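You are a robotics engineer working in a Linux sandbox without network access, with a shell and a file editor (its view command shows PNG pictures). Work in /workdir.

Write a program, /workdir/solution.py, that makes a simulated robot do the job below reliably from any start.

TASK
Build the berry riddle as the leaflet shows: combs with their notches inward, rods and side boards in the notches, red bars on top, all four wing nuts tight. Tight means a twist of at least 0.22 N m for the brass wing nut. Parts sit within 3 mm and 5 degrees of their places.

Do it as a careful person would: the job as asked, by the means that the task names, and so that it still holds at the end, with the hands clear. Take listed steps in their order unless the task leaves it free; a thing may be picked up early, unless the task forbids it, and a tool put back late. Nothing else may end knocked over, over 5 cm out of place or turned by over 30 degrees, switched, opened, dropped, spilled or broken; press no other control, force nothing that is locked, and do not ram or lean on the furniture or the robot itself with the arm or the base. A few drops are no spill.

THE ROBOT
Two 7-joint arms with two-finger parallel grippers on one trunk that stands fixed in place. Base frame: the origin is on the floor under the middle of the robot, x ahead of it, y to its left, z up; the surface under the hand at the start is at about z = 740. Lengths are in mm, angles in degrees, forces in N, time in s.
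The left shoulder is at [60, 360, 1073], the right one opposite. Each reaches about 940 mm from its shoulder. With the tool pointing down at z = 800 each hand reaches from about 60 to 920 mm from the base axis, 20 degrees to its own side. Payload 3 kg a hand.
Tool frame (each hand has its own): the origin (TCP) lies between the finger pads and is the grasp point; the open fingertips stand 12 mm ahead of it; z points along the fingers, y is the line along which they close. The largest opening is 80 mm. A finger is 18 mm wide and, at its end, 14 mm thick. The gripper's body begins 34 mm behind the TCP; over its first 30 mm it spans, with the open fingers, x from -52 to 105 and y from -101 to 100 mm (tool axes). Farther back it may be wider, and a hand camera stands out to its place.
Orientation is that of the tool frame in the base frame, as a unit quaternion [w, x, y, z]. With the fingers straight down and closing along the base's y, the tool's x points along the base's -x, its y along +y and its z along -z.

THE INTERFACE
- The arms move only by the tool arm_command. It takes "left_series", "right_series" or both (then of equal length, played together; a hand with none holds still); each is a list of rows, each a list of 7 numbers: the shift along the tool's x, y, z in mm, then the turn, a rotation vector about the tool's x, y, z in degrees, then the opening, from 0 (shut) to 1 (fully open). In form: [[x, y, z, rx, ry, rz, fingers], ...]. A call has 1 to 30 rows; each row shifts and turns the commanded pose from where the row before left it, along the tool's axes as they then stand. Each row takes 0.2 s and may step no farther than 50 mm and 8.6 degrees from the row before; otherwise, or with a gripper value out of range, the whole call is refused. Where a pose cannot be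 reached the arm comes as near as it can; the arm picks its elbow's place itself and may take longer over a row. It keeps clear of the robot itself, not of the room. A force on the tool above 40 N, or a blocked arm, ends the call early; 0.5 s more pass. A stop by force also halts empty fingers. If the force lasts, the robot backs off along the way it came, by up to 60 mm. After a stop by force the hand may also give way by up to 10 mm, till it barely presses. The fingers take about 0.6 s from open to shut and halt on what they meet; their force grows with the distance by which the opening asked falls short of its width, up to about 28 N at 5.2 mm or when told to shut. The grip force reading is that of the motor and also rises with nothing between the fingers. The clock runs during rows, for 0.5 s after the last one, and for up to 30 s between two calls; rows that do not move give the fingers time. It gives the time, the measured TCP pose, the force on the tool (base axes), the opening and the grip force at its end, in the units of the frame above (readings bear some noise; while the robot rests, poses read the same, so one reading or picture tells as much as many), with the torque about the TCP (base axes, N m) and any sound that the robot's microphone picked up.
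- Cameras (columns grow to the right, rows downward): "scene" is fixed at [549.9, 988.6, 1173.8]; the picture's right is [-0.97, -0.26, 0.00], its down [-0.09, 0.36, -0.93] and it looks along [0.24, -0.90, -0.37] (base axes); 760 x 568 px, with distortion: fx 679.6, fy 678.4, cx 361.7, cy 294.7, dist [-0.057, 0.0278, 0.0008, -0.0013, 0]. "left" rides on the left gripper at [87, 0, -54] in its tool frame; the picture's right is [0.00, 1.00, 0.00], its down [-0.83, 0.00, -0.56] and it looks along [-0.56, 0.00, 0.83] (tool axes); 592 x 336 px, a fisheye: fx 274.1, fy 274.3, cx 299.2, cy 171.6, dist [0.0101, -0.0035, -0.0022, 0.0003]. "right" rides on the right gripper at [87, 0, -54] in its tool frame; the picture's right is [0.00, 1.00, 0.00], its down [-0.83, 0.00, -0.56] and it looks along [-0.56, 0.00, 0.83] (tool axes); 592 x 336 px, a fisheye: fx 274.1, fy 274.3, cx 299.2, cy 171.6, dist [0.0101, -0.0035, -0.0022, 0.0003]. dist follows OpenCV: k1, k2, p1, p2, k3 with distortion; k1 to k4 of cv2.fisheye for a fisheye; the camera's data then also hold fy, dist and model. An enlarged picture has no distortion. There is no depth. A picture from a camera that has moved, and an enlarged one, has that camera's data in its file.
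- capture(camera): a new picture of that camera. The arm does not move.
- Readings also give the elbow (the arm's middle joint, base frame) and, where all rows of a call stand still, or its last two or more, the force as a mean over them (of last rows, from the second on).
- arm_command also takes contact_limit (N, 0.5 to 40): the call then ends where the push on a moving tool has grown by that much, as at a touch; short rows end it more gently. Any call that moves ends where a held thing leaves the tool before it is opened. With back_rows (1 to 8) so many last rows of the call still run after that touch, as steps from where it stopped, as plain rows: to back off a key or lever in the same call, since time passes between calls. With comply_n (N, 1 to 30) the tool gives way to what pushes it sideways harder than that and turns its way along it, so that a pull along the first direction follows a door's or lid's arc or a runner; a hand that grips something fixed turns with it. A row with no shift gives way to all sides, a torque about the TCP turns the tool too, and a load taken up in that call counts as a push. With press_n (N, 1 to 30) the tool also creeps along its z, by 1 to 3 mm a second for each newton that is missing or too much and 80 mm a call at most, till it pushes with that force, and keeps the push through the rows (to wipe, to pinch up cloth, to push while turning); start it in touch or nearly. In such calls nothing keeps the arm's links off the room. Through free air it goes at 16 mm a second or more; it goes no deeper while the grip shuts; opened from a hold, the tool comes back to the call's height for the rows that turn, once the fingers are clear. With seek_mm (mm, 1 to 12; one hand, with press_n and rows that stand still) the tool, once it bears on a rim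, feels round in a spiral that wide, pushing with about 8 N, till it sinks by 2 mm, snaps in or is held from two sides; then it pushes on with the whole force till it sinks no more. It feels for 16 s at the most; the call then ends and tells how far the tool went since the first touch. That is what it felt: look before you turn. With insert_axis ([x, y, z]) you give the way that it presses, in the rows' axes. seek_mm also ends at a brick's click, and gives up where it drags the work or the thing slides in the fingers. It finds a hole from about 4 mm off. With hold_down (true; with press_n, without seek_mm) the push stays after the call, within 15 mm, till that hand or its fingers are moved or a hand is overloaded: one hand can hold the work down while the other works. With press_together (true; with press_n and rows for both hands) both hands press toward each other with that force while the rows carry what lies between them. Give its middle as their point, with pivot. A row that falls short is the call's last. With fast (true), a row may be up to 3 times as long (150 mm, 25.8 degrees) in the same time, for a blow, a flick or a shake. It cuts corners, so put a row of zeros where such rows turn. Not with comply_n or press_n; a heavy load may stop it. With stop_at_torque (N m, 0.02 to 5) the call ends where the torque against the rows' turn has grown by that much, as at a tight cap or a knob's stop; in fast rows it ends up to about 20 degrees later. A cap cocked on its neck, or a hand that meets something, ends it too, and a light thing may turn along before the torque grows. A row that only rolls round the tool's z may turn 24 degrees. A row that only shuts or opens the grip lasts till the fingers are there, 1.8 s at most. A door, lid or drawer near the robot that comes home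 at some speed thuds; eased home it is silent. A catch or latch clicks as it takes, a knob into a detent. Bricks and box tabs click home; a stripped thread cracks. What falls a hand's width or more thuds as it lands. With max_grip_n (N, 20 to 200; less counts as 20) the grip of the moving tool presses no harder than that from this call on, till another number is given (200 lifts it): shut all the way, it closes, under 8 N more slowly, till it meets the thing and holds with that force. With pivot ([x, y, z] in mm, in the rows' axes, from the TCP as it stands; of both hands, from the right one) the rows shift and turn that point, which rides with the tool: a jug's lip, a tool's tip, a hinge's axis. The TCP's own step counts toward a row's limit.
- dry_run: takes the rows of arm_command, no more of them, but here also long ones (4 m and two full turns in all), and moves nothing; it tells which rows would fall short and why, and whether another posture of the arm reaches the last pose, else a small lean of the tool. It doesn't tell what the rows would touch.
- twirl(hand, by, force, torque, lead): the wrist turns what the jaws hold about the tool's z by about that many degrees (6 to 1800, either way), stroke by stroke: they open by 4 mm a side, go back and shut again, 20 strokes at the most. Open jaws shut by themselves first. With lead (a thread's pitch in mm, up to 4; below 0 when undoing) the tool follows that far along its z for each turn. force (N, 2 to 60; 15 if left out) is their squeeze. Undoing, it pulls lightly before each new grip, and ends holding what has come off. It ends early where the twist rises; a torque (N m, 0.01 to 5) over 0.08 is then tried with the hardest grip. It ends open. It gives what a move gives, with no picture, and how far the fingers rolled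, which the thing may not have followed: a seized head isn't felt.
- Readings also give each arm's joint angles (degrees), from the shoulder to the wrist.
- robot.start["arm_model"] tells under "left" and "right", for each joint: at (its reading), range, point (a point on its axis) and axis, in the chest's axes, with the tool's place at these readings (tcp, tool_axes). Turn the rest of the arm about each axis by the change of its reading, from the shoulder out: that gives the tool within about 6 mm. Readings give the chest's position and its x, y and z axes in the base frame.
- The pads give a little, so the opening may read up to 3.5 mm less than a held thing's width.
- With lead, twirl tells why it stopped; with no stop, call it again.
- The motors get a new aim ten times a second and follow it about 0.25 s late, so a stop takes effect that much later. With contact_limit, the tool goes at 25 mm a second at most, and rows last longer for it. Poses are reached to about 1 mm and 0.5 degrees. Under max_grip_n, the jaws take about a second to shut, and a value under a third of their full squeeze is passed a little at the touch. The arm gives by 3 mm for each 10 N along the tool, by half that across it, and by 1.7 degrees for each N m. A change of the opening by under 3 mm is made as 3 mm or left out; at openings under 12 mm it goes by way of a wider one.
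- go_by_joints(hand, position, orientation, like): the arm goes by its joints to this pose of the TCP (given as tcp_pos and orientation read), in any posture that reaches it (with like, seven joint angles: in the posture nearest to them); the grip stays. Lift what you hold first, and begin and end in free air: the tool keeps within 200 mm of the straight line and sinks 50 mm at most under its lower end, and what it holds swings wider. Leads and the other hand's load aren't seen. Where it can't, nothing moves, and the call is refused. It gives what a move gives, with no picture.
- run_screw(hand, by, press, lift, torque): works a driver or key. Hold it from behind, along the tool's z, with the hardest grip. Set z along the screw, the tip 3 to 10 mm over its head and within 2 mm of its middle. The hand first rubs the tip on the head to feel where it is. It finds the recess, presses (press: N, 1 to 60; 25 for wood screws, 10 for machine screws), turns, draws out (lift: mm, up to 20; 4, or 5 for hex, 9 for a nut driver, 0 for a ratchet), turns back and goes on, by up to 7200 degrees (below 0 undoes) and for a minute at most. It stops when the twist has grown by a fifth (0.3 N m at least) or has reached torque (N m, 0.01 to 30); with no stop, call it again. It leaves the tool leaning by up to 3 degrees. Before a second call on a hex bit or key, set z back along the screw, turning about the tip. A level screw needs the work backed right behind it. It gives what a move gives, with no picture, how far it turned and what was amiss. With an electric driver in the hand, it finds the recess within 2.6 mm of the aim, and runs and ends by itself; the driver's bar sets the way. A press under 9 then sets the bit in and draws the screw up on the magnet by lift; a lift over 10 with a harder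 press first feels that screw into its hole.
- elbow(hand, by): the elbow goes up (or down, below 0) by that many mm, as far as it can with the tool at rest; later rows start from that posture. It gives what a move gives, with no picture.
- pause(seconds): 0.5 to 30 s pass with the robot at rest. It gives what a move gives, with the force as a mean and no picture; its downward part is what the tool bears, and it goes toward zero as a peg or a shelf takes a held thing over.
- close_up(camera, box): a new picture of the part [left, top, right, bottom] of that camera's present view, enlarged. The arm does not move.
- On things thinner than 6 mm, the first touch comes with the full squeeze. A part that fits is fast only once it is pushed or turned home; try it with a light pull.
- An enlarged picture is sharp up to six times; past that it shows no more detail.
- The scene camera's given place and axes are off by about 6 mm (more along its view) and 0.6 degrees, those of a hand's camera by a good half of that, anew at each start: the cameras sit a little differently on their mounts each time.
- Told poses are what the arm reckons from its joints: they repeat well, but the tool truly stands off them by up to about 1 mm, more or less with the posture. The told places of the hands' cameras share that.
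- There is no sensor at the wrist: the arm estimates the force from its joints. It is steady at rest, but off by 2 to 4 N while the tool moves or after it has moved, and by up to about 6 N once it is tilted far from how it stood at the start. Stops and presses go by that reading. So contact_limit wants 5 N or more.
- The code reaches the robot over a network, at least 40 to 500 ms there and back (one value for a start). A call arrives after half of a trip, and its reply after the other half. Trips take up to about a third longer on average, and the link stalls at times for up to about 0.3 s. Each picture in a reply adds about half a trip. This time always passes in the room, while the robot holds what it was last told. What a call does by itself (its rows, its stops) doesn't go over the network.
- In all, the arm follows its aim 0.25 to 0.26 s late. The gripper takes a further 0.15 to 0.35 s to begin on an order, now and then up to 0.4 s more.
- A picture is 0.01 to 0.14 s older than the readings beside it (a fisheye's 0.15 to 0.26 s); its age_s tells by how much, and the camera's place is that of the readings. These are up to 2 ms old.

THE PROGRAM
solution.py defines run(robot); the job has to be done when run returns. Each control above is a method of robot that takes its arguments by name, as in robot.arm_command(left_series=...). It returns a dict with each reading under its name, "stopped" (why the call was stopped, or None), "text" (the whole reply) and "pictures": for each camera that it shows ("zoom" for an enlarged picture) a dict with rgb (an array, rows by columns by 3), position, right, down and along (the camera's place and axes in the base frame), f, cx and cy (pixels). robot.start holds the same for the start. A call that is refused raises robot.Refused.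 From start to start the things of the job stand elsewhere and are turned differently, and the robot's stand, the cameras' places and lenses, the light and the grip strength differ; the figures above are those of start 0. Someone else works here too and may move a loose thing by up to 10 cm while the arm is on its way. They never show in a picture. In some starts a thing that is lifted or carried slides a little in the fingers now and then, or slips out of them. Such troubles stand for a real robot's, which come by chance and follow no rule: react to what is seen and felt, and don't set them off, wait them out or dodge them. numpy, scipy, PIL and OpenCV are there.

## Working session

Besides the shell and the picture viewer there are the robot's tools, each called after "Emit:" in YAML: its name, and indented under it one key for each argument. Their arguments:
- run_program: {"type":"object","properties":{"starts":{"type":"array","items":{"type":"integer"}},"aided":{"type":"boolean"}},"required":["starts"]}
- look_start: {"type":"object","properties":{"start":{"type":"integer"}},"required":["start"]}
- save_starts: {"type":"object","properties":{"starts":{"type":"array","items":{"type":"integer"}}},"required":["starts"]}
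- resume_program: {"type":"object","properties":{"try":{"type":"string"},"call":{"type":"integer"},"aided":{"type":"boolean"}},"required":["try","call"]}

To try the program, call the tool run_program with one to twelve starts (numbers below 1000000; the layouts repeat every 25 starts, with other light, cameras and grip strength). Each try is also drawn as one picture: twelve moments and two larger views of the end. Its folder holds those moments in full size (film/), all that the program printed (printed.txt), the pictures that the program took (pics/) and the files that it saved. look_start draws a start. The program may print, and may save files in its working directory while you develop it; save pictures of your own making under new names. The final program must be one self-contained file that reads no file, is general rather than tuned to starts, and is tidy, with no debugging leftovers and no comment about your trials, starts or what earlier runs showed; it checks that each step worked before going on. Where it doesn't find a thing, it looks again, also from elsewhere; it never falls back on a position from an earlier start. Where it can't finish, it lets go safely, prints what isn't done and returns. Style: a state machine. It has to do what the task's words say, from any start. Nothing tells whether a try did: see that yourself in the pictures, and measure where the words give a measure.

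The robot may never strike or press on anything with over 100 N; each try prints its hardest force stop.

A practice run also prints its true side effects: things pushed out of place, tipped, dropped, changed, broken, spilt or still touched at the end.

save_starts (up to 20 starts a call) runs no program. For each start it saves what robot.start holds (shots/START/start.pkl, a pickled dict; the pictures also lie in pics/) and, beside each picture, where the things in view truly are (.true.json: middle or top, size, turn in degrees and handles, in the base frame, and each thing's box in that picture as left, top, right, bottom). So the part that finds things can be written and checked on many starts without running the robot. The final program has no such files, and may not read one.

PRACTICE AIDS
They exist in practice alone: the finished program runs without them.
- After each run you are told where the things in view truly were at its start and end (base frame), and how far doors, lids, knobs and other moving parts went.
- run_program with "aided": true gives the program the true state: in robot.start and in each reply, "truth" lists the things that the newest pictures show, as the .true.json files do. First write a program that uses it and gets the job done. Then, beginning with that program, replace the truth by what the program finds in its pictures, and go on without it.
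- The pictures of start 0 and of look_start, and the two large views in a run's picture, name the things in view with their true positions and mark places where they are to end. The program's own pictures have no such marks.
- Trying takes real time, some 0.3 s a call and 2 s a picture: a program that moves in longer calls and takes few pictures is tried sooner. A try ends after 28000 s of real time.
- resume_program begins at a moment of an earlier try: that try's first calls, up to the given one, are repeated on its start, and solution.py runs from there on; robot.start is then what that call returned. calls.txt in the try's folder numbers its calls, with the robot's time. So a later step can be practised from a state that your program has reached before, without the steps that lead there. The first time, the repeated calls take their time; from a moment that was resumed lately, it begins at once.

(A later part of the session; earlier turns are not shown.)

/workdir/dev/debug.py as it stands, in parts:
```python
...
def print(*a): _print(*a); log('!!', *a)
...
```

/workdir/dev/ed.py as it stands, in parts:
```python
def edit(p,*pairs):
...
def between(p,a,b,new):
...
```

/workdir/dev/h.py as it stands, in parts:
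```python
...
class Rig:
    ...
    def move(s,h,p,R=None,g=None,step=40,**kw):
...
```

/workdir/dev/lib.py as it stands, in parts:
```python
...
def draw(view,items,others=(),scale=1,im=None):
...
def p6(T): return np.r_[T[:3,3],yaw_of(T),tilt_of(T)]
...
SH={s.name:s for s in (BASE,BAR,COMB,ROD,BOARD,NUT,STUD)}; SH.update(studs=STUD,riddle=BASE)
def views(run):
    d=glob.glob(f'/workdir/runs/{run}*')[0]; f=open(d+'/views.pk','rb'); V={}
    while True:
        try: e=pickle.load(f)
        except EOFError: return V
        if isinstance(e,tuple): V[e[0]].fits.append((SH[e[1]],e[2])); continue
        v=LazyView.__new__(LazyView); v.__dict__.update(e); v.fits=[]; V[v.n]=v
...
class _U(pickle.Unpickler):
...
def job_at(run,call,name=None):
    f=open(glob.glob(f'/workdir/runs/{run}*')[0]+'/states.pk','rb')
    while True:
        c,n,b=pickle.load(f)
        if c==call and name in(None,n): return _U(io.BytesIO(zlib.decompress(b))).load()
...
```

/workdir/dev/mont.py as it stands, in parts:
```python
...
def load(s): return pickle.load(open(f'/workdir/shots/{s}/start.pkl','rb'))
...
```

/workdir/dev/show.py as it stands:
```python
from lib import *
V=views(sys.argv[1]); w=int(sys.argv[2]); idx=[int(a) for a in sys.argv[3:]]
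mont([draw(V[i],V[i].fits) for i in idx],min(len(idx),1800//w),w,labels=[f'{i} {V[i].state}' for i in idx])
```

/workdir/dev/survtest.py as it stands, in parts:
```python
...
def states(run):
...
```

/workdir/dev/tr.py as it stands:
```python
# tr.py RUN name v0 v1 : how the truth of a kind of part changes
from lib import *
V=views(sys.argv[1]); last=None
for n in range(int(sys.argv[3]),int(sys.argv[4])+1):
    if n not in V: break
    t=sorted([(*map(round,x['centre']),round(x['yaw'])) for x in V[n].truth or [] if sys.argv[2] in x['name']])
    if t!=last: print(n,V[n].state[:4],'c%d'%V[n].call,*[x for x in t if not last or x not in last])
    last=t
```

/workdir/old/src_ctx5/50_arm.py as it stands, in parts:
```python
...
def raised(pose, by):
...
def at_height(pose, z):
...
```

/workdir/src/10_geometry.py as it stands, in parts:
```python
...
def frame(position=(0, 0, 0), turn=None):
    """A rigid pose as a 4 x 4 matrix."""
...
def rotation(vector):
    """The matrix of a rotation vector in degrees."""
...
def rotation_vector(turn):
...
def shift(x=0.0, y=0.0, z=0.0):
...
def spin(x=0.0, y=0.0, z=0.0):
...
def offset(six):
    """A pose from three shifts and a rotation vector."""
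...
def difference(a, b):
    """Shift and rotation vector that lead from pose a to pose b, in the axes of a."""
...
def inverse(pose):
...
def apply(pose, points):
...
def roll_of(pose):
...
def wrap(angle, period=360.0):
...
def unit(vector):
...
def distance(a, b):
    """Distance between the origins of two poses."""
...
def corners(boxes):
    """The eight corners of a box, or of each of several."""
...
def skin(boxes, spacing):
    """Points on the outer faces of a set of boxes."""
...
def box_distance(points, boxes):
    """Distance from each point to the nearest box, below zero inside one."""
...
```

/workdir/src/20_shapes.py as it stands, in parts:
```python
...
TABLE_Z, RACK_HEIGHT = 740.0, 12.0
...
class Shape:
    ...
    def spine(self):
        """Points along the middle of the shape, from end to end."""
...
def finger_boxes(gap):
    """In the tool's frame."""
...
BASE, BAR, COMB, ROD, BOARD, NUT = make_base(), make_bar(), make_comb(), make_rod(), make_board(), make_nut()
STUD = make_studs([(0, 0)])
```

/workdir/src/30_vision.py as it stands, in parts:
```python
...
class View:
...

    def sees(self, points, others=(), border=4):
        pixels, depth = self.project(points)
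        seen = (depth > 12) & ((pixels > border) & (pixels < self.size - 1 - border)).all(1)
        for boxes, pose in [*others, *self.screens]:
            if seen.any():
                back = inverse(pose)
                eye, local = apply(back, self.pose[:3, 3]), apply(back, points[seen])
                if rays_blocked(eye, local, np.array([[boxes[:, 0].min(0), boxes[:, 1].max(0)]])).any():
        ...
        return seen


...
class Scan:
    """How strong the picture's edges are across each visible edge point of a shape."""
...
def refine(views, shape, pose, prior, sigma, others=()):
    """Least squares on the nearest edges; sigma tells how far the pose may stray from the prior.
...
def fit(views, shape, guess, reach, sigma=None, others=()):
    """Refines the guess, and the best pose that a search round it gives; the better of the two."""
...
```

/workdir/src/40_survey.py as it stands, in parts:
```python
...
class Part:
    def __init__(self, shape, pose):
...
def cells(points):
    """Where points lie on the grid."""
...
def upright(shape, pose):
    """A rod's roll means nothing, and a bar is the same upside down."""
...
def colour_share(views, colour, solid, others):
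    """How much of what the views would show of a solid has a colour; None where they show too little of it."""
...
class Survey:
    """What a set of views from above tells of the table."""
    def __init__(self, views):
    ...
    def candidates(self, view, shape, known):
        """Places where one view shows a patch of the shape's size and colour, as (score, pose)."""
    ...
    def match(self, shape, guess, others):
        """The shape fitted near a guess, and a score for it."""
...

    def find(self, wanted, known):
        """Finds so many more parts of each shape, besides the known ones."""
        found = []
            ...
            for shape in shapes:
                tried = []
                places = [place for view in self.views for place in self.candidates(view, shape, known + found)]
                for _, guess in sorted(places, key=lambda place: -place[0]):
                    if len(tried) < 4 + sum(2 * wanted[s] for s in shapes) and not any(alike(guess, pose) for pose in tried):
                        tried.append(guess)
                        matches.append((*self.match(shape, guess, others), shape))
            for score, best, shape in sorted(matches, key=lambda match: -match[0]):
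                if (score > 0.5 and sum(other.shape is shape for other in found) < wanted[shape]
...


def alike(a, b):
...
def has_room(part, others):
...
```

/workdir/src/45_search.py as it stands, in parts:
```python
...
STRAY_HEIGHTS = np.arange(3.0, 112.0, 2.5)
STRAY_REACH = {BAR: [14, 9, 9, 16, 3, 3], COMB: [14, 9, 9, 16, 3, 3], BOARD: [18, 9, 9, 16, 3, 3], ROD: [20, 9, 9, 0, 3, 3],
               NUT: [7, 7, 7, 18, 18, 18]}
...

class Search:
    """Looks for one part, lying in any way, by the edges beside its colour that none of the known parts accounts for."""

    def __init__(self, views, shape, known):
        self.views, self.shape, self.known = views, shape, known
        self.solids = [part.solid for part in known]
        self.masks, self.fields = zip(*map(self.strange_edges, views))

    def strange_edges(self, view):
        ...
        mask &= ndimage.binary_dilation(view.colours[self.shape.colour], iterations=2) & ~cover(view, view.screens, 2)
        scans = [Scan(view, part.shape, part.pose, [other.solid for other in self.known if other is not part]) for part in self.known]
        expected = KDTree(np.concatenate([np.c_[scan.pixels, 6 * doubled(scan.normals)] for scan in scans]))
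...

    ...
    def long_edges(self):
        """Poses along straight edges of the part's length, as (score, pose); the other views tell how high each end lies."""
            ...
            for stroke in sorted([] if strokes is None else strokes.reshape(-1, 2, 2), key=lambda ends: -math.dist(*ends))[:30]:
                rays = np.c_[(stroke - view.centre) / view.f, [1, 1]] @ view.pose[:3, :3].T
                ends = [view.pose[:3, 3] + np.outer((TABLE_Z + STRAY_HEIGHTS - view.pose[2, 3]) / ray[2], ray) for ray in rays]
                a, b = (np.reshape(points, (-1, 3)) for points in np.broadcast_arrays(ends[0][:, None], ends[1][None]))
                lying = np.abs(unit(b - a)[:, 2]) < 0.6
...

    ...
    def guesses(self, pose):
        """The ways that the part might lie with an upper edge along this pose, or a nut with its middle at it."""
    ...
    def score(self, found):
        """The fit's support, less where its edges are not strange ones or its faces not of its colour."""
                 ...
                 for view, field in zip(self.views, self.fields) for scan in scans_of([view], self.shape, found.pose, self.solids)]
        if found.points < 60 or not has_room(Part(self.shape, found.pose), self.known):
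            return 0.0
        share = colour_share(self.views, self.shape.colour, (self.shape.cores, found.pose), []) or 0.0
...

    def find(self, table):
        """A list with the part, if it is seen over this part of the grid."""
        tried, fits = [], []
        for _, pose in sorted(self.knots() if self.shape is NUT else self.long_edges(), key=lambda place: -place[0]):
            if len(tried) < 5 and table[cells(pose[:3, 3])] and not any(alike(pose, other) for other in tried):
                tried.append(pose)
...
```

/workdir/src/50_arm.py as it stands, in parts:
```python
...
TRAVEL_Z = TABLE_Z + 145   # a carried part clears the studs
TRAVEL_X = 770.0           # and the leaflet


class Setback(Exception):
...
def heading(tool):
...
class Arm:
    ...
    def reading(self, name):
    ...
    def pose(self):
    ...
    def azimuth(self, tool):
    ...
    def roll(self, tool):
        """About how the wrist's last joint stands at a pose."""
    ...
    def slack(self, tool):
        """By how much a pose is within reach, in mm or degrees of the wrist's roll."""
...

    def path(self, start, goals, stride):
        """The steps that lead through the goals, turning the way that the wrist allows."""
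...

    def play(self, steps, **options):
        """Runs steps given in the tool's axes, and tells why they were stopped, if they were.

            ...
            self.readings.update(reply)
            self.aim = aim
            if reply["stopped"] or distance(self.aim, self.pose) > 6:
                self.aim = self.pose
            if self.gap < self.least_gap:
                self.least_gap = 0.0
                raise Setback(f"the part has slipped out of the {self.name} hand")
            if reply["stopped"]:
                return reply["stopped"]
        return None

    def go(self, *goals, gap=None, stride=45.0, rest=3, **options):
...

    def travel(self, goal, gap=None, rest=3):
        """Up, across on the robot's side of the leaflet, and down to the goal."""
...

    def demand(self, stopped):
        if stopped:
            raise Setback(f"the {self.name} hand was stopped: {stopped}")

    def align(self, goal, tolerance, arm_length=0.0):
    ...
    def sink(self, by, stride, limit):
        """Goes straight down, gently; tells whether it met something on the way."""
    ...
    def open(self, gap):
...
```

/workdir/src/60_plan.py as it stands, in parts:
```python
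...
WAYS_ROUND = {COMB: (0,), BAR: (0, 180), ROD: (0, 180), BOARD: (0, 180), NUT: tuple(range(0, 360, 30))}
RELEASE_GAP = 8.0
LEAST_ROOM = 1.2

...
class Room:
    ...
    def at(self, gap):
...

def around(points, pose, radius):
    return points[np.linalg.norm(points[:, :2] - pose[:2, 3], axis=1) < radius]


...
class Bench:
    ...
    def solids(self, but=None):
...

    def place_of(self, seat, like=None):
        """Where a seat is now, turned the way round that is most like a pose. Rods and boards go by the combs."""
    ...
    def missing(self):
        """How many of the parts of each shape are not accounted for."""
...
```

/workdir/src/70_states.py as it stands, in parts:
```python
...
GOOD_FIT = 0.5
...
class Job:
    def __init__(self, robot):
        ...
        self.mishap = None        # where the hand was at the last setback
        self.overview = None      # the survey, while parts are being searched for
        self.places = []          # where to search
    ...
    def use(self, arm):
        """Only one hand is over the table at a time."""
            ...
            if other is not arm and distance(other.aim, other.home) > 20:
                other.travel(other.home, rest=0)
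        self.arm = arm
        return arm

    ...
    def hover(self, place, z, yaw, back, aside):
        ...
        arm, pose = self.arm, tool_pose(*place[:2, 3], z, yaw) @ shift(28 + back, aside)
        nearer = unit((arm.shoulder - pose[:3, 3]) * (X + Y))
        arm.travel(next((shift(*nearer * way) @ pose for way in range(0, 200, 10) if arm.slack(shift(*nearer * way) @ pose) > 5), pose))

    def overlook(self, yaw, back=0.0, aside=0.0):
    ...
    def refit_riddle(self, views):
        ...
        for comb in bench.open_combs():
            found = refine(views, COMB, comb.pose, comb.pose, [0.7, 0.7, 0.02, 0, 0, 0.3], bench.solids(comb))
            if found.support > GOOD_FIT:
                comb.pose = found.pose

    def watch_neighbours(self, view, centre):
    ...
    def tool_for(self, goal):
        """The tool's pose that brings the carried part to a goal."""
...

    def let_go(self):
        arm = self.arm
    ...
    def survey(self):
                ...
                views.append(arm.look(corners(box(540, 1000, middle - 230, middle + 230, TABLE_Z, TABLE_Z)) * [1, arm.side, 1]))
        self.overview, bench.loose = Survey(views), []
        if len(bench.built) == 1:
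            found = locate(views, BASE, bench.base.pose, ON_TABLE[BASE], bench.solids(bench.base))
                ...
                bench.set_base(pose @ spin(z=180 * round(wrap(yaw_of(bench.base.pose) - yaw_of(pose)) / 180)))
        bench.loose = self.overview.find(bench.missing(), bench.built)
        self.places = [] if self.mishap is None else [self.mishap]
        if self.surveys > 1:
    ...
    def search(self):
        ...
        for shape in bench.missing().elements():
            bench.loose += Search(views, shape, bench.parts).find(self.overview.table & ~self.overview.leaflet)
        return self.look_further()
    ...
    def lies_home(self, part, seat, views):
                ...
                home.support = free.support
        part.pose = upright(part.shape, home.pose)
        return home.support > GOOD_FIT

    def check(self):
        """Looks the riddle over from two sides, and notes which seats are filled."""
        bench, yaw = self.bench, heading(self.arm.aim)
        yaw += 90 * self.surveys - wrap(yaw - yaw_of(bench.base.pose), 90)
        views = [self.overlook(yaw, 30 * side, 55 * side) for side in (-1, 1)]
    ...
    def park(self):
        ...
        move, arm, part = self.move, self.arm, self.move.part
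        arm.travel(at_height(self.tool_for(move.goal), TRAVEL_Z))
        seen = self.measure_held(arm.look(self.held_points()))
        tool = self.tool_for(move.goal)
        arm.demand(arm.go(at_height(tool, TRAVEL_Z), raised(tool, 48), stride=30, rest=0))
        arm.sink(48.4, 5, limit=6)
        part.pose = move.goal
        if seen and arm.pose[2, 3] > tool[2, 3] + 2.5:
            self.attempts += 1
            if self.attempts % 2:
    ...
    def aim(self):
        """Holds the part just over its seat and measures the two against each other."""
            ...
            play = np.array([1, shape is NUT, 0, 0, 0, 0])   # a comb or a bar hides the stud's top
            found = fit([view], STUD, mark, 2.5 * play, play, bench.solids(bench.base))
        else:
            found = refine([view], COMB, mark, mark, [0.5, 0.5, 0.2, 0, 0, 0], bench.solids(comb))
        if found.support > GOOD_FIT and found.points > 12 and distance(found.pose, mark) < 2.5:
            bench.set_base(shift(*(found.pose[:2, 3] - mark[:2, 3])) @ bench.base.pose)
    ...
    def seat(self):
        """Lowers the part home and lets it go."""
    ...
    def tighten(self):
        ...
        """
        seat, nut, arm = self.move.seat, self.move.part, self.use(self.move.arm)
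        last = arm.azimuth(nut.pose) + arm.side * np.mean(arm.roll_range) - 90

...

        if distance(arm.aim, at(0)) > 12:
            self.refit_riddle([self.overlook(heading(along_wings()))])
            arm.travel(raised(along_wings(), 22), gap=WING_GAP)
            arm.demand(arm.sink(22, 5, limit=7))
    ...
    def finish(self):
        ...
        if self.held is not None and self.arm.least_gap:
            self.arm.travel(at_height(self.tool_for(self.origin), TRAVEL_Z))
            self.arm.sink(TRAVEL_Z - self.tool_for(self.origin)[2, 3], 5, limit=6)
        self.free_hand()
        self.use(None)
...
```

```bash
cd /workdir; cat > /tmp/t.py <<'E'
from lib import *
for run,c,n in (('029_start55',1253,'PARK'),('029_start55',1257,'PARK'),('029_start55',1265,'PARK'),('029_start55',1269,'PARK'),('029_start55',1271,'RECOVER')):
    j=job_at(run,c,n); a=j.arm
    print(run,c,a.name,p6(a.pose),heading(a.pose),a.reading('joint angles'),a.reading('elbow'),'roll',a.roll(a.pose),'slack',a.slack(a.pose), p6(j.move.goal), heading(j.move.goal@j.move.grasp), a.roll(j.move.goal@j.move.grasp))
    print('   ',[l for l in a.readings['text'].split('\n') if 'reach' in l or 'row' in l])
E
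./py /tmp/t.py; ./py dev/show.py 029_start55 500 32 33 386; 
```

```text
029_start55 1253 left [ 615.3  -198.3   884.6    36.99  135.91] -143.0157369278979 [62.7, 62.2, -16.0, 56.2, -32.6, 67.8, -74.1] [225.1, 88.9, 1150.1] roll -97.86654290343252 slack 25.481238403610178 [ 630. -172.  740.   60.    0.] -142.00000000000003 -98.57617322537953
    []
029_start55 1257 left [ 625.4  -176.4   755.5    37.7   130.48] -139.98290141054483 [60.1, 83.3, -17.4, 37.1, -33.4, 71.8, -70.0] [241.9, 92.1, 1031.0] roll -96.49567002389605 slack 3.9546722689307217 [ 630. -172.  740.   60.    0.] -142.00000000000003 -98.57617322537953
    ["stopped in row 11 (left hand): the force on the tool changed by as much as was asked; the commanded pose now lies on the row's line, as far along as the tool got"]
029_start55 1265 left [ 613.6  -197.    771.     37.35  131.61] -140.67225702610153 [60.7, 88.3, -20.0, 25.9, -28.4, 76.9, -73.8] [239.8, 96.1, 1005.0] roll -95.50202607621037 slack 0.39950480036657154 [ 619.95 -194.96  740.     59.15    0.  ] -142.84882218022796 -97.7101535746167
    ['left hand out of reach, approached as far as the arm can: row 7 (row 7: the arm is stretched; short by 5.0 mm and 0.0 degrees)']
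029_start55 1269 left [ 615.3  -199.2   755.2    38.79  135.62] -140.88044522957222 [59.7, 86.6, -17.2, 29.8, -28.2, 72.4, -72.5] [243.0, 96.0, 1013.0] roll -95.68510778241694 slack 0.9809938497646726 [750. 188. 740. -90.   0.] 67.99999999999999 81.55236684606353
    ["stopped in row 11 (left hand): the force on the tool changed by as much as was asked; the commanded pose now lies on the row's line, as far along as the tool got"]
029_start55 1271 left [ 622.5  -173.    885.1    52.02  135.49] -127.50357604877436 [58.3, 80.2, -19.6, 22.2, -23.2, 91.5, -72.9] [254.1, 97.9, 1050.0] roll -84.05116879533301 slack 0.7385322966379135 [750. 188. 740. -90.   0.] 67.99999999999999 81.55236684606353
    ['left hand out of reach, approached as far as the arm can: row 5 (row 5: the arm is stretched; short by 4.0 mm and 2.0 degrees)']
```

View /tmp/a.png

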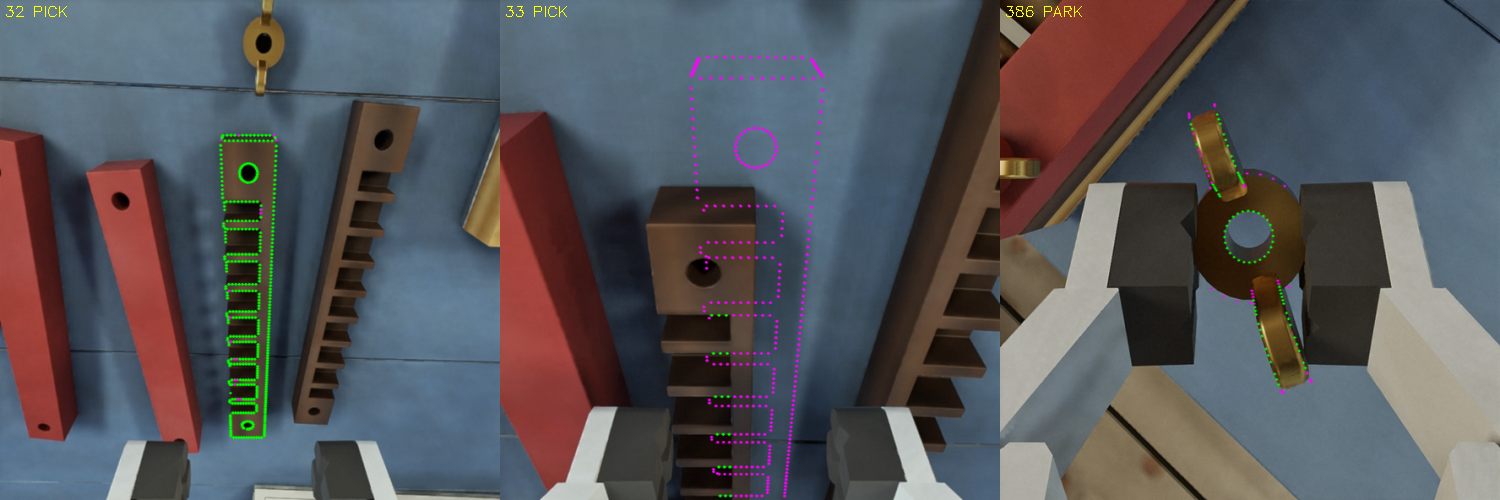

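```bash
cd /workdir; cat > /tmp/e.py <<'E'
import sys; sys.path.insert(0,'dev')
from ed import *
edit('50_arm.py',
('''TRAVEL_X = 770.0           # and the leaflet
''','''TRAVEL_X = 770.0           # and the leaflet
EASY_POSTURE = [0, -15, 0, 135, 0, 60, 0]   # the joints' angles at home
'''))
between('50_arm.py','    def path(self, start','    def play(self','''    def nearer(self, tool, by):
        return shift(*unit((self.shoulder - tool[:3, 3]) * (X + Y)) * by) @ tool

    def poses(self, start, goals, stride):
        """The poses, a row apart, that lead through the goals, turning the way that the wrist allows."""
        for goal in goals:
            swing = self.side * (self.roll(goal) - self.roll(start)) + self.azimuth(goal) - self.azimuth(start)
            lean = rotation_vector(inverse(spin(z=swing) @ start) @ goal)
            count = max(distance(start, goal) / stride, (abs(swing) + np.linalg.norm(lean)) / 8)
            if start[2, 2] < -0.9999 and np.linalg.norm(lean) < 0.5:   # a row that only rolls may be longer
                count = min(count, max(distance(start, goal) / min(stride, 1.0), abs(swing) / 23))
            count = math.ceil(count - 1e-4)
            for share in np.arange(1, count + 1) / max(count, 1):
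                turn = rotation(Z * swing * share) @ start[:3, :3] @ rotation(lean * share)
                yield frame(start[:3, 3] + share * (goal[:3, 3] - start[:3, 3]), turn)
            start = goal

    def path(self, start, goals, stride):
        poses = [start, *self.poses(start, goals, stride)]
        return [difference(before, after) for before, after in zip(poses, poses[1:])]

''')
edit('50_arm.py',
('''            self.aim = aim
            if reply["stopped"] or distance(self.aim, self.pose) > 6:
                self.aim = self.pose
''','''            stopped = reply["stopped"] or (OUT_OF_REACH if distance(aim, self.pose) > 6 else None)
            self.aim = self.pose if stopped else aim
'''),
('''            if reply["stopped"]:
                return reply["stopped"]
''','''            if stopped:
                return stopped
'''),
('''EASY_POSTURE =''','''OUT_OF_REACH = "it did not get where it was sent"
EASY_POSTURE ='''))
between('50_arm.py','    def travel(self','    def demand(self','''    def crossing(self, leave, reach):
        """The corners of a way on the robot's side of the leaflet, along which the arm can make the turn."""
        ends = [shift(x=min(0, TRAVEL_X - pose[0, 3])) @ pose for pose in (leave, reach)]
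        ways = ([self.nearer(pose, by) for pose in ends] for by in range(0, 200, 25))
        return next((way for way in ways if min(map(self.slack, self.poses(way[0], way[1:], 45)), default=9) > 3), ends)

    def travel(self, goal, gap=None, rest=3, tolerance=8):
        """Up, across, and down to the goal."""
        height = max(TRAVEL_Z, min(self.aim[2, 3], goal[2, 3]))
        leave, reach = (at_height(pose, max(height, pose[2, 3])) for pose in (self.aim, goal))
        far = abs(leave[1, 3] - reach[1, 3]) > 60 or abs(wrap(heading(leave) - heading(reach))) > 20
        if gap is not None and self.aim[2, 3] < TRAVEL_Z - 1:
            self.demand(self.go(leave, rest=0))
        stopped = self.go(leave, *(self.crossing(leave, reach) if far else []), reach, goal, gap=gap, rest=rest)
        if stopped != OUT_OF_REACH or distance(self.pose, goal) > tolerance:
            self.demand(stopped)
        miss = difference(self.aim, self.pose)   # after a stop, the robot's aim is known only roughly
        if rest and np.linalg.norm(miss[3:]) > 1.5:
            self.aim = self.pose
        elif rest and np.linalg.norm(miss[:3]) > 1.2:
            self.aim = frame(self.pose[:3, 3], self.aim[:3, :3])

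    def wound_up(self):
        """In the course of many moves, the joints that turn along the arm may near their ends."""
        return np.abs(self.reading("joint angles"))[[0, 2, 4]].max() > 100

    def unwind(self):
        self.travel(self.home, tolerance=150)
        x, y, z, w = Rotation.from_matrix(self.home[:3, :3]).as_quat()
        self.readings.update(self.robot.go_by_joints(hand=self.name, position=self.home[:3, 3].tolist(),
                                                     orientation=[float(part) for part in (w, x, y, z)], like=EASY_POSTURE))
        self.aim = self.home if distance(self.pose, self.home) < 3 else self.pose

''')
edit('70_states.py',
('''                other.travel(other.home, rest=0)
        self.arm = arm
''','''                other.travel(other.home, rest=0, tolerance=150)
        if arm and self.held is None and arm.wound_up():
            arm.unwind()
        self.arm = arm
'''),
('''        nearer = unit((arm.shoulder - pose[:3, 3]) * (X + Y))
        arm.travel(next((shift(*nearer * way) @ pose for way in range(0, 200, 10) if arm.slack(shift(*nearer * way) @ pose) > 5), pose))
''','''        poses = [arm.nearer(pose, by) for by in range(0, 300, 10)]
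        arm.travel(next((pose for pose in poses if arm.slack(pose) > 5), pose), tolerance=60)
'''),
('''            found = refine(views, COMB, comb.pose, comb.pose, [0.7, 0.7, 0.02, 0, 0, 0.3], bench.solids(comb))
            if found.support > GOOD_FIT:
                comb.pose = found.pose
''','''            found = refine(views, COMB, comb.pose, comb.pose, [0.7, 0.7, 0.02, 0, 0, 0.3], bench.solids(comb))
            if found.support > GOOD_FIT:
                comb.pose = within_play(bench.place_of(bench.seat_of(comb)), found.pose)
'''),
('''        part.pose = upright(part.shape, home.pose)
''','''        part.pose = within_play(place, home.pose)
'''),
('''            found = fit([view], STUD, mark, 2.5 * play, play, bench.solids(bench.base))
''','''            found = fit([view], STUD, mark, 3.5 * play, 1.5 * play, bench.solids(bench.base))
'''),
('''distance(found.pose, mark) < 2.5:''','''distance(found.pose, mark) < (4 if found.support > 0.7 else 2.5):'''),
('''        bench, yaw = self.bench, heading(self.arm.aim)
''','''        bench, yaw = self.bench, heading(self.use(self.arm).aim)
'''),
('''        seat, nut, arm = self.move.seat, self.move.part, self.use(self.move.arm)
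''','''        seat, nut, arm = self.move.seat, self.move.part, self.move.arm
'''),
('''        if distance(arm.aim, at(0)) > 12:
''','''        if distance(arm.aim, at(0)) > 12:
            self.use(arm)
'''),
('''        tool = self.tool_for(move.goal)
        arm.demand(arm.go(at_height(tool, TRAVEL_Z), raised(tool, 48), stride=30, rest=0))
''','''        tool = self.setting_down(move.goal)
        arm.demand(arm.go(at_height(tool, TRAVEL_Z), raised(tool, 48), stride=30, rest=0))
'''),
('''        arm.travel(at_height(self.tool_for(move.goal), TRAVEL_Z))
        seen''','''        arm.travel(at_height(self.setting_down(move.goal), TRAVEL_Z))
        seen'''),
('''tool[2, 3] + 2.5:
            self.attempts''','''tool[2, 3] + 4:
            self.attempts'''),
('''    def let_go(self):''','''    def setting_down(self, goal):
        """The same on the table, which the fingers have to clear; a slight tilt in them rights itself there."""
        tool, planned = self.tool_for(goal), goal @ self.move.grasp
        lean = math.radians(np.linalg.norm(difference(planned, tool)[3:]))
        if lean * self.move.part.shape.spine[-1, 0] < 4 or self.arm.slack(tool) < 2:
            tool = frame(tool[:3, 3], planned[:3, :3])
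        return raised(tool, max(0.0, TABLE_Z - apply(tool, corners(finger_boxes(self.arm.gap)))[:, 2].min()))

    def let_go(self):'''),
('''            self.arm.travel(at_height(self.tool_for(self.origin), TRAVEL_Z))
            self.arm.sink(TRAVEL_Z - self.tool_for(self.origin)[2, 3], 5, limit=6)
''','''            tool = self.setting_down(self.origin)
            self.arm.travel(at_height(tool, TRAVEL_Z), tolerance=30)
            self.arm.sink(TRAVEL_Z - tool[2, 3], 5, limit=6)
'''))
edit('60_plan.py',
('''def around(points''','''def within_play(place, pose):
    return place @ offset(np.clip(difference(place, pose), -PLAY, PLAY))


def around(points'''),
('''RELEASE_GAP = 8.0
''','''PLAY = np.array([1.3, 1.3, 0, 0, 0, 0.7])   # of a part in its seat
RELEASE_GAP = 8.0
'''),
('''    def place_of(self''','''    def seat_of(self, part):
        return next(seat for seat in self.seats if seat.part is part)

    def place_of(self'''))
E
python3 /tmp/e.py; cat dev/ed.py; cat > /tmp/t.py <<'E'
from lib import *
import sys
run=sys.argv[1]; V=views(run)
for n in map(int,sys.argv[2:]):
    v=V[n]; print(n,v.call,v.state,[(t['name'][:9],t['centre'],t['yaw'],t['size']) for t in v.truth if 'board' in t['name'] or 'comb' in t['name']])
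E
./py /tmp/t.py 029_start55 56 68 72; ./py /tmp/t.py 029_start50 169;  ./py dev/show.py 029_start55 380 52 56 57 68 72 73
```

```text
def edit(p,*pairs):
    p='/workdir/src/'+p; s=open(p).read()
    for a,b in pairs:
        assert s.count(a)==1,(p,a,s.count(a))
        s=s.replace(a,b)
    open(p,'w').write(s)
def between(p,a,b,new):
    p='/workdir/src/'+p; s=open(p).read(); assert s.count(a)==1,(a,s.count(a)); i=s.index(a); j=s.index(b,i) if b else len(s); open(p,'w').write(s[:i]+new+s[j:])
56 162 SEARCH [('notched c', [682.0, -118.0, 782.0], -90.0, [24.0, 192.0, 20.0]), ('side boar', [730.0, -412.0, 759.0], 180.0, [247.0, 8.0, 38.0]), ('notched c', [672.0, 188.0, 773.0], 101.0, [24.0, 192.0, 20.0]), ('side boar', [600.0, 295.0, 759.0], -90.0, [247.0, 8.0, 38.0])]
68 189 SEARCH [('notched c', [682.0, -118.0, 782.0], -90.0, [24.0, 192.0, 20.0]), ('side boar', [730.0, -412.0, 759.0], 180.0, [247.0, 8.0, 38.0]), ('notched c', [672.0, 188.0, 773.0], 101.0, [24.0, 192.0, 20.0]), ('side boar', [600.0, 295.0, 759.0], -90.0, [247.0, 8.0, 38.0])]
72 197 SEARCH [('notched c', [682.0, -118.0, 782.0], -90.0, [24.0, 192.0, 20.0]), ('side boar', [730.0, -412.0, 759.0], 180.0, [247.0, 8.0, 38.0]), ('notched c', [672.0, 188.0, 773.0], 101.0, [24.0, 192.0, 20.0]), ('side boar', [600.0, 295.0, 759.0], -90.0, [247.0, 8.0, 38.0])]
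169 501 SEARCH [('notched c', [680.0, -120.0, 782.0], -90.0, [24.0, 192.0, 20.0]), ('side boar', [624.0, 213.0, 790.0], -88.0, [247.0, 8.0, 38.0]), ('notched c', [679.0, 117.0, 782.0], 91.0, [24.0, 192.0, 20.0]), ('side boar', [670.0, -483.0, 759.0], -90.0, [247.0, 8.0, 38.0])]
```

View /tmp/a.png

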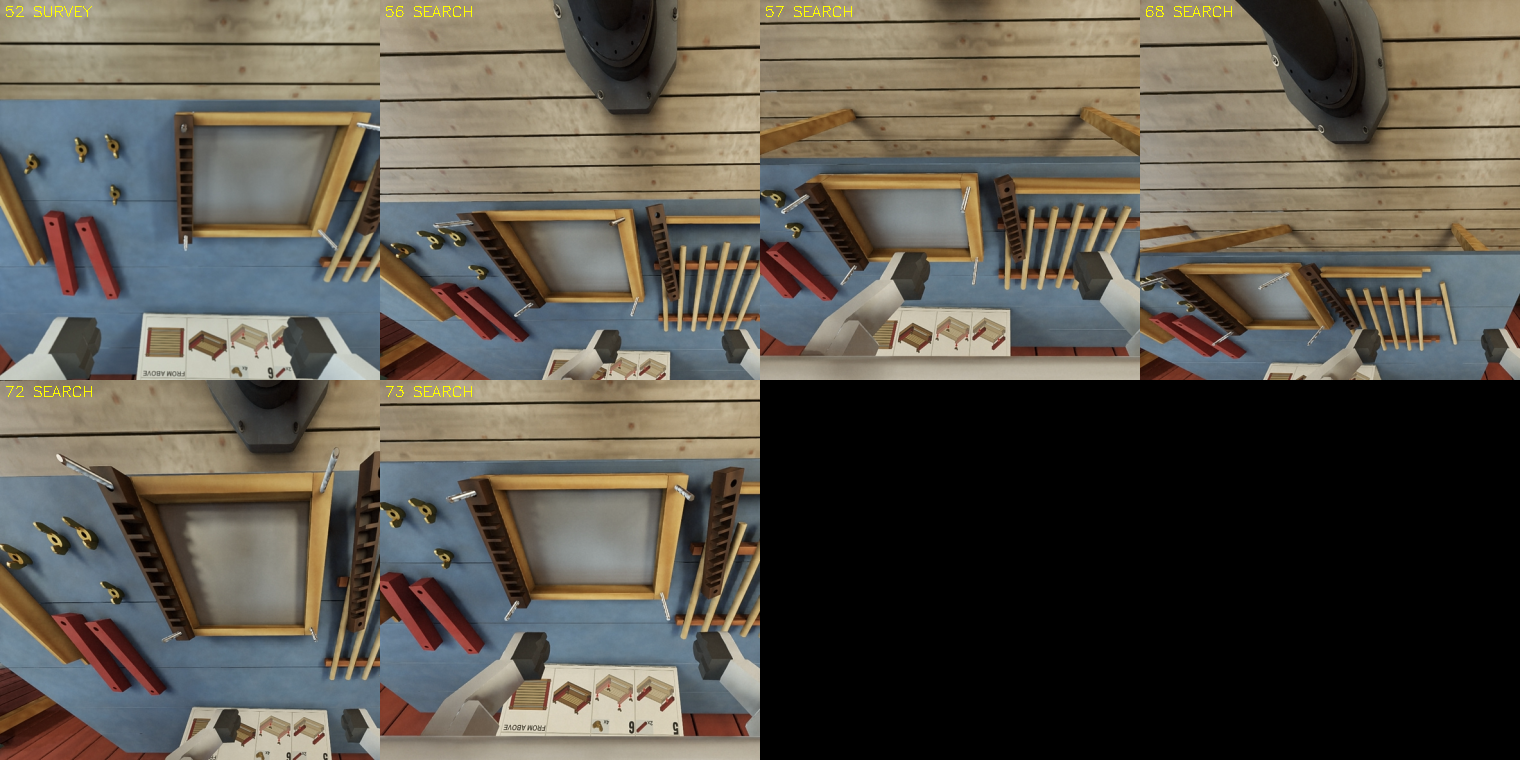

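```bash
cd /workdir; cat > /tmp/e.py <<'E'
import sys; sys.path.insert(0,'dev')
from ed import *
edit('45_search.py',
('''    def __init__(self, views, shape, known):
        self.views, self.shape, self.known = views, shape, known
''','''    def __init__(self, views, shape, known, table):
        self.views, self.shape, self.known, self.table = views, shape, known, table
'''),
('''        scans = [Scan(view, part.shape''','''        mask[mask] = self.table[cells(view.at_height(np.argwhere(mask)[:, ::-1], TABLE_Z))]
        scans = [Scan(view, part.shape'''),
('''                rays = np.c_[(stroke - view.centre) / view.f, [1, 1]] @ view.pose[:3, :3].T
                ends = [view.pose[:3, 3] + np.outer((TABLE_Z + STRAY_HEIGHTS - view.pose[2, 3]) / ray[2], ray) for ray in rays]
''','''                ends = [view.at_height(pixel[None], TABLE_Z + STRAY_HEIGHTS) for pixel in stroke]
'''),
('''        if found.points < 60 or not has_room(Part(self.shape, found.pose), self.known):
''','''        part = Part(self.shape, found.pose)
        if found.points < 60 or not has_room(part, self.known) or not rests(part, self.known):
'''),
('''    def find(self, table):
        """A list with the part, if it is seen over this part of the grid."""''','''    def find(self):
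        """A list with the part, if it is seen."""'''),
('''len(tried) < 5 and table[cells''','''len(tried) < 5 and self.table[cells'''),
('''class Search:''','''def rests(part, others):
    """Whether the table, the rack or the other parts bear a part on both sides of its middle."""
    points = part.points
    borne = points[:, 2] < TABLE_Z + RACK_HEIGHT + 5
    for other in others:
        borne |= box_distance(apply(inverse(other.pose), points), other.shape.boxes) < 6
    along = part.shape.skin[borne, 0]
    return along.min(initial=99) < 20 and along.max(initial=-99) > -20


class Search:'''))
edit('30_vision.py',
('''    def sees(self, points''','''    def at_height(self, pixels, z):
        """Where the sight lines through pixels are at a height."""
        rays = np.c_[(pixels - self.centre) / self.f, np.ones(len(pixels))] @ self.pose[:3, :3].T
        return self.pose[:3, 3] + rays * ((z - self.pose[2, 3]) / np.minimum(rays[:, 2], -1e-3))[:, None]

    def sees(self, points'''))
edit('40_survey.py',
('''    def find(self, wanted, known):
        """Finds so many more parts of each shape, besides the known ones."""''','''    def find(self, wanted, known, earlier=()):
        """Finds so many more parts of each shape, besides the known ones; it also tries where some were seen earlier."""'''),
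('''                tried = []
                places = [place for view in self.views for place in self.candidates(view, shape, known + found)]
                for _, guess in sorted(places, key=lambda place: -place[0]):
                    if len(tried) < 4 + sum(2 * wanted[s] for s in shapes) and not any(alike(guess, pose) for pose in tried):
                        tried.append(guess)
                        matches.append((*self.match(shape, guess, others), shape))
''','''                tried = [part.pose for part in earlier if part.shape is shape]
                places = [place for view in self.views for place in self.candidates(view, shape, known + found)]
                most = len(tried) // 2 + 4 + sum(2 * wanted[s] for s in shapes)
                for _, guess in sorted(places, key=lambda place: -place[0]):
                    if len(tried) < most and not any(alike(guess, pose) for pose in tried):
                        tried.append(guess)
                matches += [(*self.match(shape, guess, others), shape) for guess in tried]
'''))
edit('70_states.py',
('''        self.overview, bench.loose = Survey(views), []
''','''        self.overview, earlier, bench.loose = Survey(views), bench.loose + self.unseen, []
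'''),
('''        bench.loose = self.overview.find(bench.missing(), bench.built)
''','''        bench.loose = self.overview.find(bench.missing(), bench.built, earlier)
        self.unseen = [part for part in earlier if part.shape in bench.missing()
                       and not any(alike(part.pose, other.pose) for other in bench.loose)]
'''),
('''        self.overview = None      # the survey''','''        self.unseen = []          # the parts that the last survey did not find again
        self.overview = None      # the survey'''),
('''Search(views, shape, bench.parts).find(self.overview.table & ~self.overview.leaflet)''','''Search(views, shape, bench.parts, self.overview.inner & ~self.overview.leaflet).find()'''))
E
python3 /tmp/e.py; cat > dev/srch.py <<'E'
# srch.py RUN firstview[:shape] ... : replays SEARCH states
from lib import *
from lib import _U
import sys,time
run=sys.argv[1]; V=views(run)
def state_before(call,name):
    f=open(glob.glob(f'/workdir/runs/{run}*')[0]+'/states.pk','rb'); best=None
    while True:
        try: c,n,b=pickle.load(f)
        except EOFError: break
        if c<call and n==name: best=b
    return _U(io.BytesIO(zlib.decompress(best))).load()
ims=[]
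for a in sys.argv[2:]:
    n,sh=a.split(':'); n=int(n); vs=[V[n+i] for i in range(4)]; j=state_before(vs[0].call,'SEARCH')
    for v in vs: v.corrections=j.arms[0].corrections
    t=time.time(); S=Search(vs,SH[sh],j.bench.parts,j.overview.inner&~j.overview.leaflet); r=S.find()
    print(a,'%.0fs'%(time.time()-t),[(p6(p.pose),round(roll_of(p.pose)),round(S.score(refine(vs,p.shape,p.pose,p.pose,[.1]*6,S.solids)),2)) for p in r], dict((k.name,v) for k,v in j.bench.missing().items()))
    for v,m in zip(vs,S.masks):
        im=draw(v,[(p.shape,p.pose) for p in r]); im[m]=(0,0,255); ims.append(im)
w=380; ims=[cv2.resize(i,(w,w),interpolation=cv2.INTER_AREA) for i in ims]
cv2.imwrite('/tmp/a.png',np.vstack([np.hstack(ims[i:i+4]) for i in range(0,len(ims),4)]))
E
./py dev/srch.py 029_start50 169:board; cp /tmp/a.png /tmp/b.png; ./py dev/srch.py 029_start52 125:rod; cp /tmp/a.png /tmp/c.png;  ./py dev/srch.py 029_start55 251:rod; python3 -c "
import cv2,numpy as np
cv2.imwrite('/tmp/a.png',np.vstack([cv2.imread('/tmp/%s.png'%k) for k in 'bca']))"; ./py dev/tr.py 029_start55 rod 240 260 | cut -c1-400
```

```text
169:board 20s [] {'board': 1}
125:rod 3s [] {'rod': 1}
251:rod 3s [] {'rod': 1}
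240 CHEC c687 (629, 0, 786, -89) (664, 0, 786, -89) (680, 0, 786, 91) (697, 1, 786, -89) (714, 1, 786, -89) (731, 1, 786, -89) (770, 224, 758, 0)
243 PICK c697 (770, 224, 877, 0)
244 APPR c699 (680, -10, 907, 91)
245 CHEC c703 (663, 0, 786, -89) (668, -4, 797, 91)
```

View /tmp/a.png

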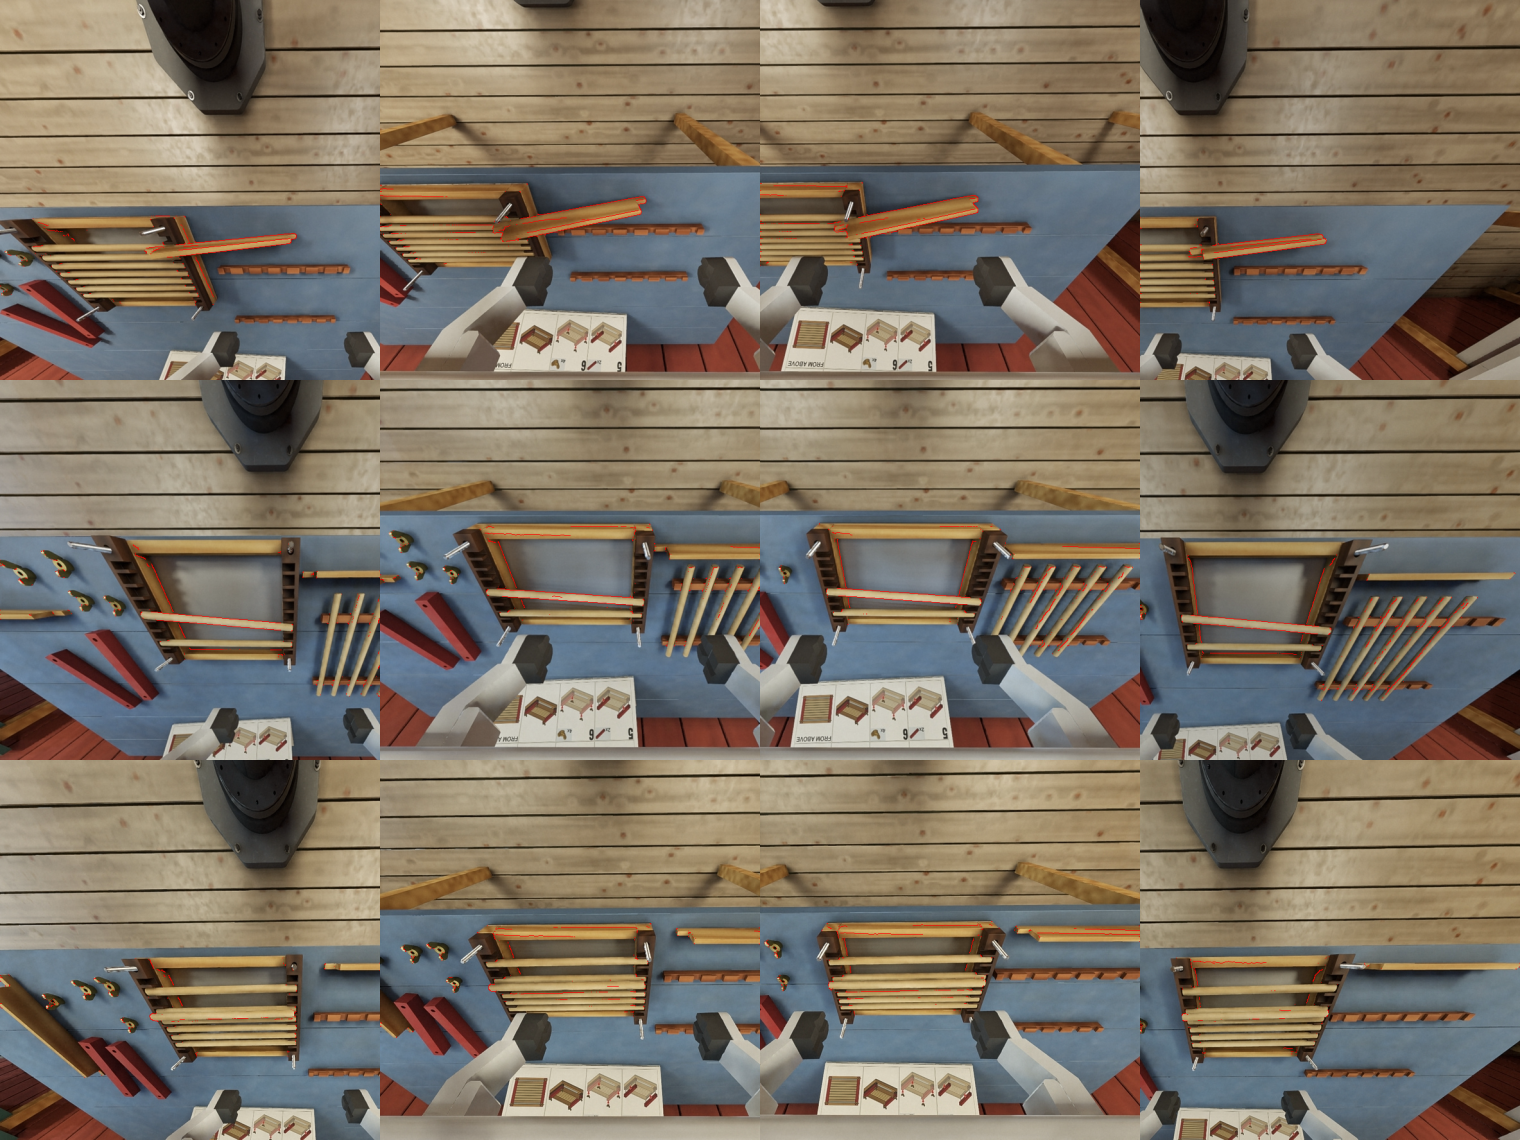

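```bash
cd /workdir; for f in runs/0{1[4-9],2[0-8]}*/log.txt; do awk -v f=$f '/^PICK/{p=$2" "$3" "$5" "$6} /^[A-Z]+ c/{s=$1" "$3} /slipped|left the tool|leaves the tool|thud/{print f, p, "|", s, "|", substr($0,1,110)}' $f; done 2>/dev/null | sed 's/runs\///; s/.log.txt//' | head -20
cat > /tmp/t.py <<'E'
exec(open('/workdir/dev/srch.py').read().split('ims=[]')[0])
a=sys.argv[2]; n,sh=a.split(':'); n=int(n); vs=[V[n+i] for i in range(4)]; j=state_before(vs[0].call,'SEARCH')
for v in vs: v.corrections=j.arms[0].corrections
print([(p.shape.name,p6(p.pose).round()) for p in j.bench.parts if p.shape is SH[sh]], [v.f for v in vs])
S=Search(vs,SH[sh],j.bench.parts,j.overview.inner&~j.overview.leaflet); tried=[]
for sc,pose in sorted(S.long_edges(),key=lambda p:-p[0]):
    if len(tried)<3 and not any(alike(pose,o) for o in tried):
        tried.append(pose); print('%.2f'%sc,p6(pose))
        F=sorted([fit(vs,S.shape,g,STRAY_REACH[S.shape],others=S.solids) for g in S.guesses(pose)],key=lambda f:-f.support)
        for f in F[:3]:
            p=Part(S.shape,f.pose); print('     ',p6(f.pose),round(roll_of(f.pose)),'%.2f'%f.support,f.points,has_room(p,S.known),rests(p,S.known),'%.2f'%S.score(f),colour_share(vs,S.shape.colour,(S.shape.cores,f.pose),[]))
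E
./py /tmp/t.py 029_start50 169:board;  ./py /tmp/t.py 029_start52 125:rod
```

```text
014_start3 c235 t479 left rod | PICK t479 |     stop c245 stopped in row 5 (left hand): the held thing left the tool; the commanded pose is now the measur
014_start3 c235 t479 left rod | PICK t479 | !! PICK: the left hand was stopped: stopped in row 5 (left hand): the held thing left the tool; the commanded 
025_start11 c458 t807 right nut | APPROACH t824 |     stop c469 stopped in row 5 (right hand): the held thing left the tool; the commanded pose is now the measu
025_start11 c458 t807 right nut | APPROACH t824 | !! APPROACH: the part has slipped out of the right hand
025_start7 c220 t441 left rod | APPROACH t457 |     stop c231 stopped in row 3 (left hand): the held thing left the tool; the commanded pose is now the measur
025_start7 c220 t441 left rod | APPROACH t457 | !! APPROACH: the part has slipped out of the left hand
025_start7 c481 t847 right bar | PICK t847 |     stop c490 stopped in row 6 (right hand): the held thing left the tool; the commanded pose is now the measu
025_start7 c481 t847 right bar | PICK t847 | !! PICK: the part has slipped out of the right hand
026_start19 c169 t340 left rod | PICK t340 |     stop c178 stopped in row 3 (left hand): the held thing left the tool; the commanded pose is now the measur
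026_start19 c169 t340 left rod | PICK t340 | !! PICK: the part has slipped out of the left hand
[('board', array([ 668., -484.,  740.,   90.,    0.]))] [209.2, 290.4, 291.1, 210.4]
0.67 [619.24 208.   772.14  91.99  14.08]
      [624.04 209.94 772.33  91.78 138.12] 140 0.66 611 False True 0.00 0.9290882778581766
      [624.1  209.45 772.48  91.82 138.44] 141 0.66 609 False True 0.00 0.9316058183219343
      [648.51 200.98 744.54  91.87  41.67] -39 0.66 538 False True 0.00 0.9228184502596477
0.32 [641.34  16.4  786.24 109.38  20.22]
      [662.22  24.87 754.62 108.57  34.96] -30 0.54 202 False True 0.00 0.9237612751760781
      [677.26  26.82 779.52 109.72  57.79] -56 0.52 273 False True 0.00 0.9137893356643356
      [683.34  29.3  783.63 111.17  84.81] -85 0.49 216 False True 0.00 0.92581580316658
0.23 [610.87 -26.86 745.5   88.25   0.  ]
      [585.21 -34.98 743.43  90.2   74.73] 75 0.52 243 False True 0.00 0.609270145138636
      [613.32 -39.38 742.31  89.61 119.97] -120 0.50 122 False True 0.00 0.5236423594489655
      [570.78 -22.31 742.28  89.92  51.32] 51 0.37 179 False True 0.00 0.5011676118762808
[('rod', array([727., -20., 786., -91.,   0.])), ('rod', array([771., 304., 758.,  -0.,   0.])), ('rod', array([771., 347., 758.,  -0.,   0.])), ('rod', array([770., 222., 758.,  -0.,   0.])), ('rod', array([770., 182., 758.,  -0.,   0.])), ('rod', array([770., 263., 758.,  -0.,   0.]))] [208.4, 289.1, 289.4, 211.7]
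0.71 [679.55 -12.02 789.36  85.29   0.67]
      [684.62 -18.68 791.96  84.99   0.18] 0 1.00 801 False True 0.00 0.9988810562828689
      [684.62 -18.73 791.94  84.99   0.18] 0 1.00 799 False True 0.00 0.9988810562828689
0.52 [ 767.32  341.61  760.62 -176.56    1.39]
      [ 770.25  345.    759.84 -179.23    0.54] 0 0.93 301 False True 0.00 0.7667792317433516
      [ 770.19  344.54  760.19 -179.44    0.38] 0 0.93 280 False True 0.00 0.780472239948947
0.44 [ 691.6   327.41  770.26 -122.12   29.98]
      [ 702.01  333.92  767.6  -121.85   27.78] 0 0.45 60 False True 0.00 0.6991368680641183
      [ 675.31  329.17  770.32 -120.46   28.37] -1 0.32 49 False True 0.00 0.5623483745754488
```

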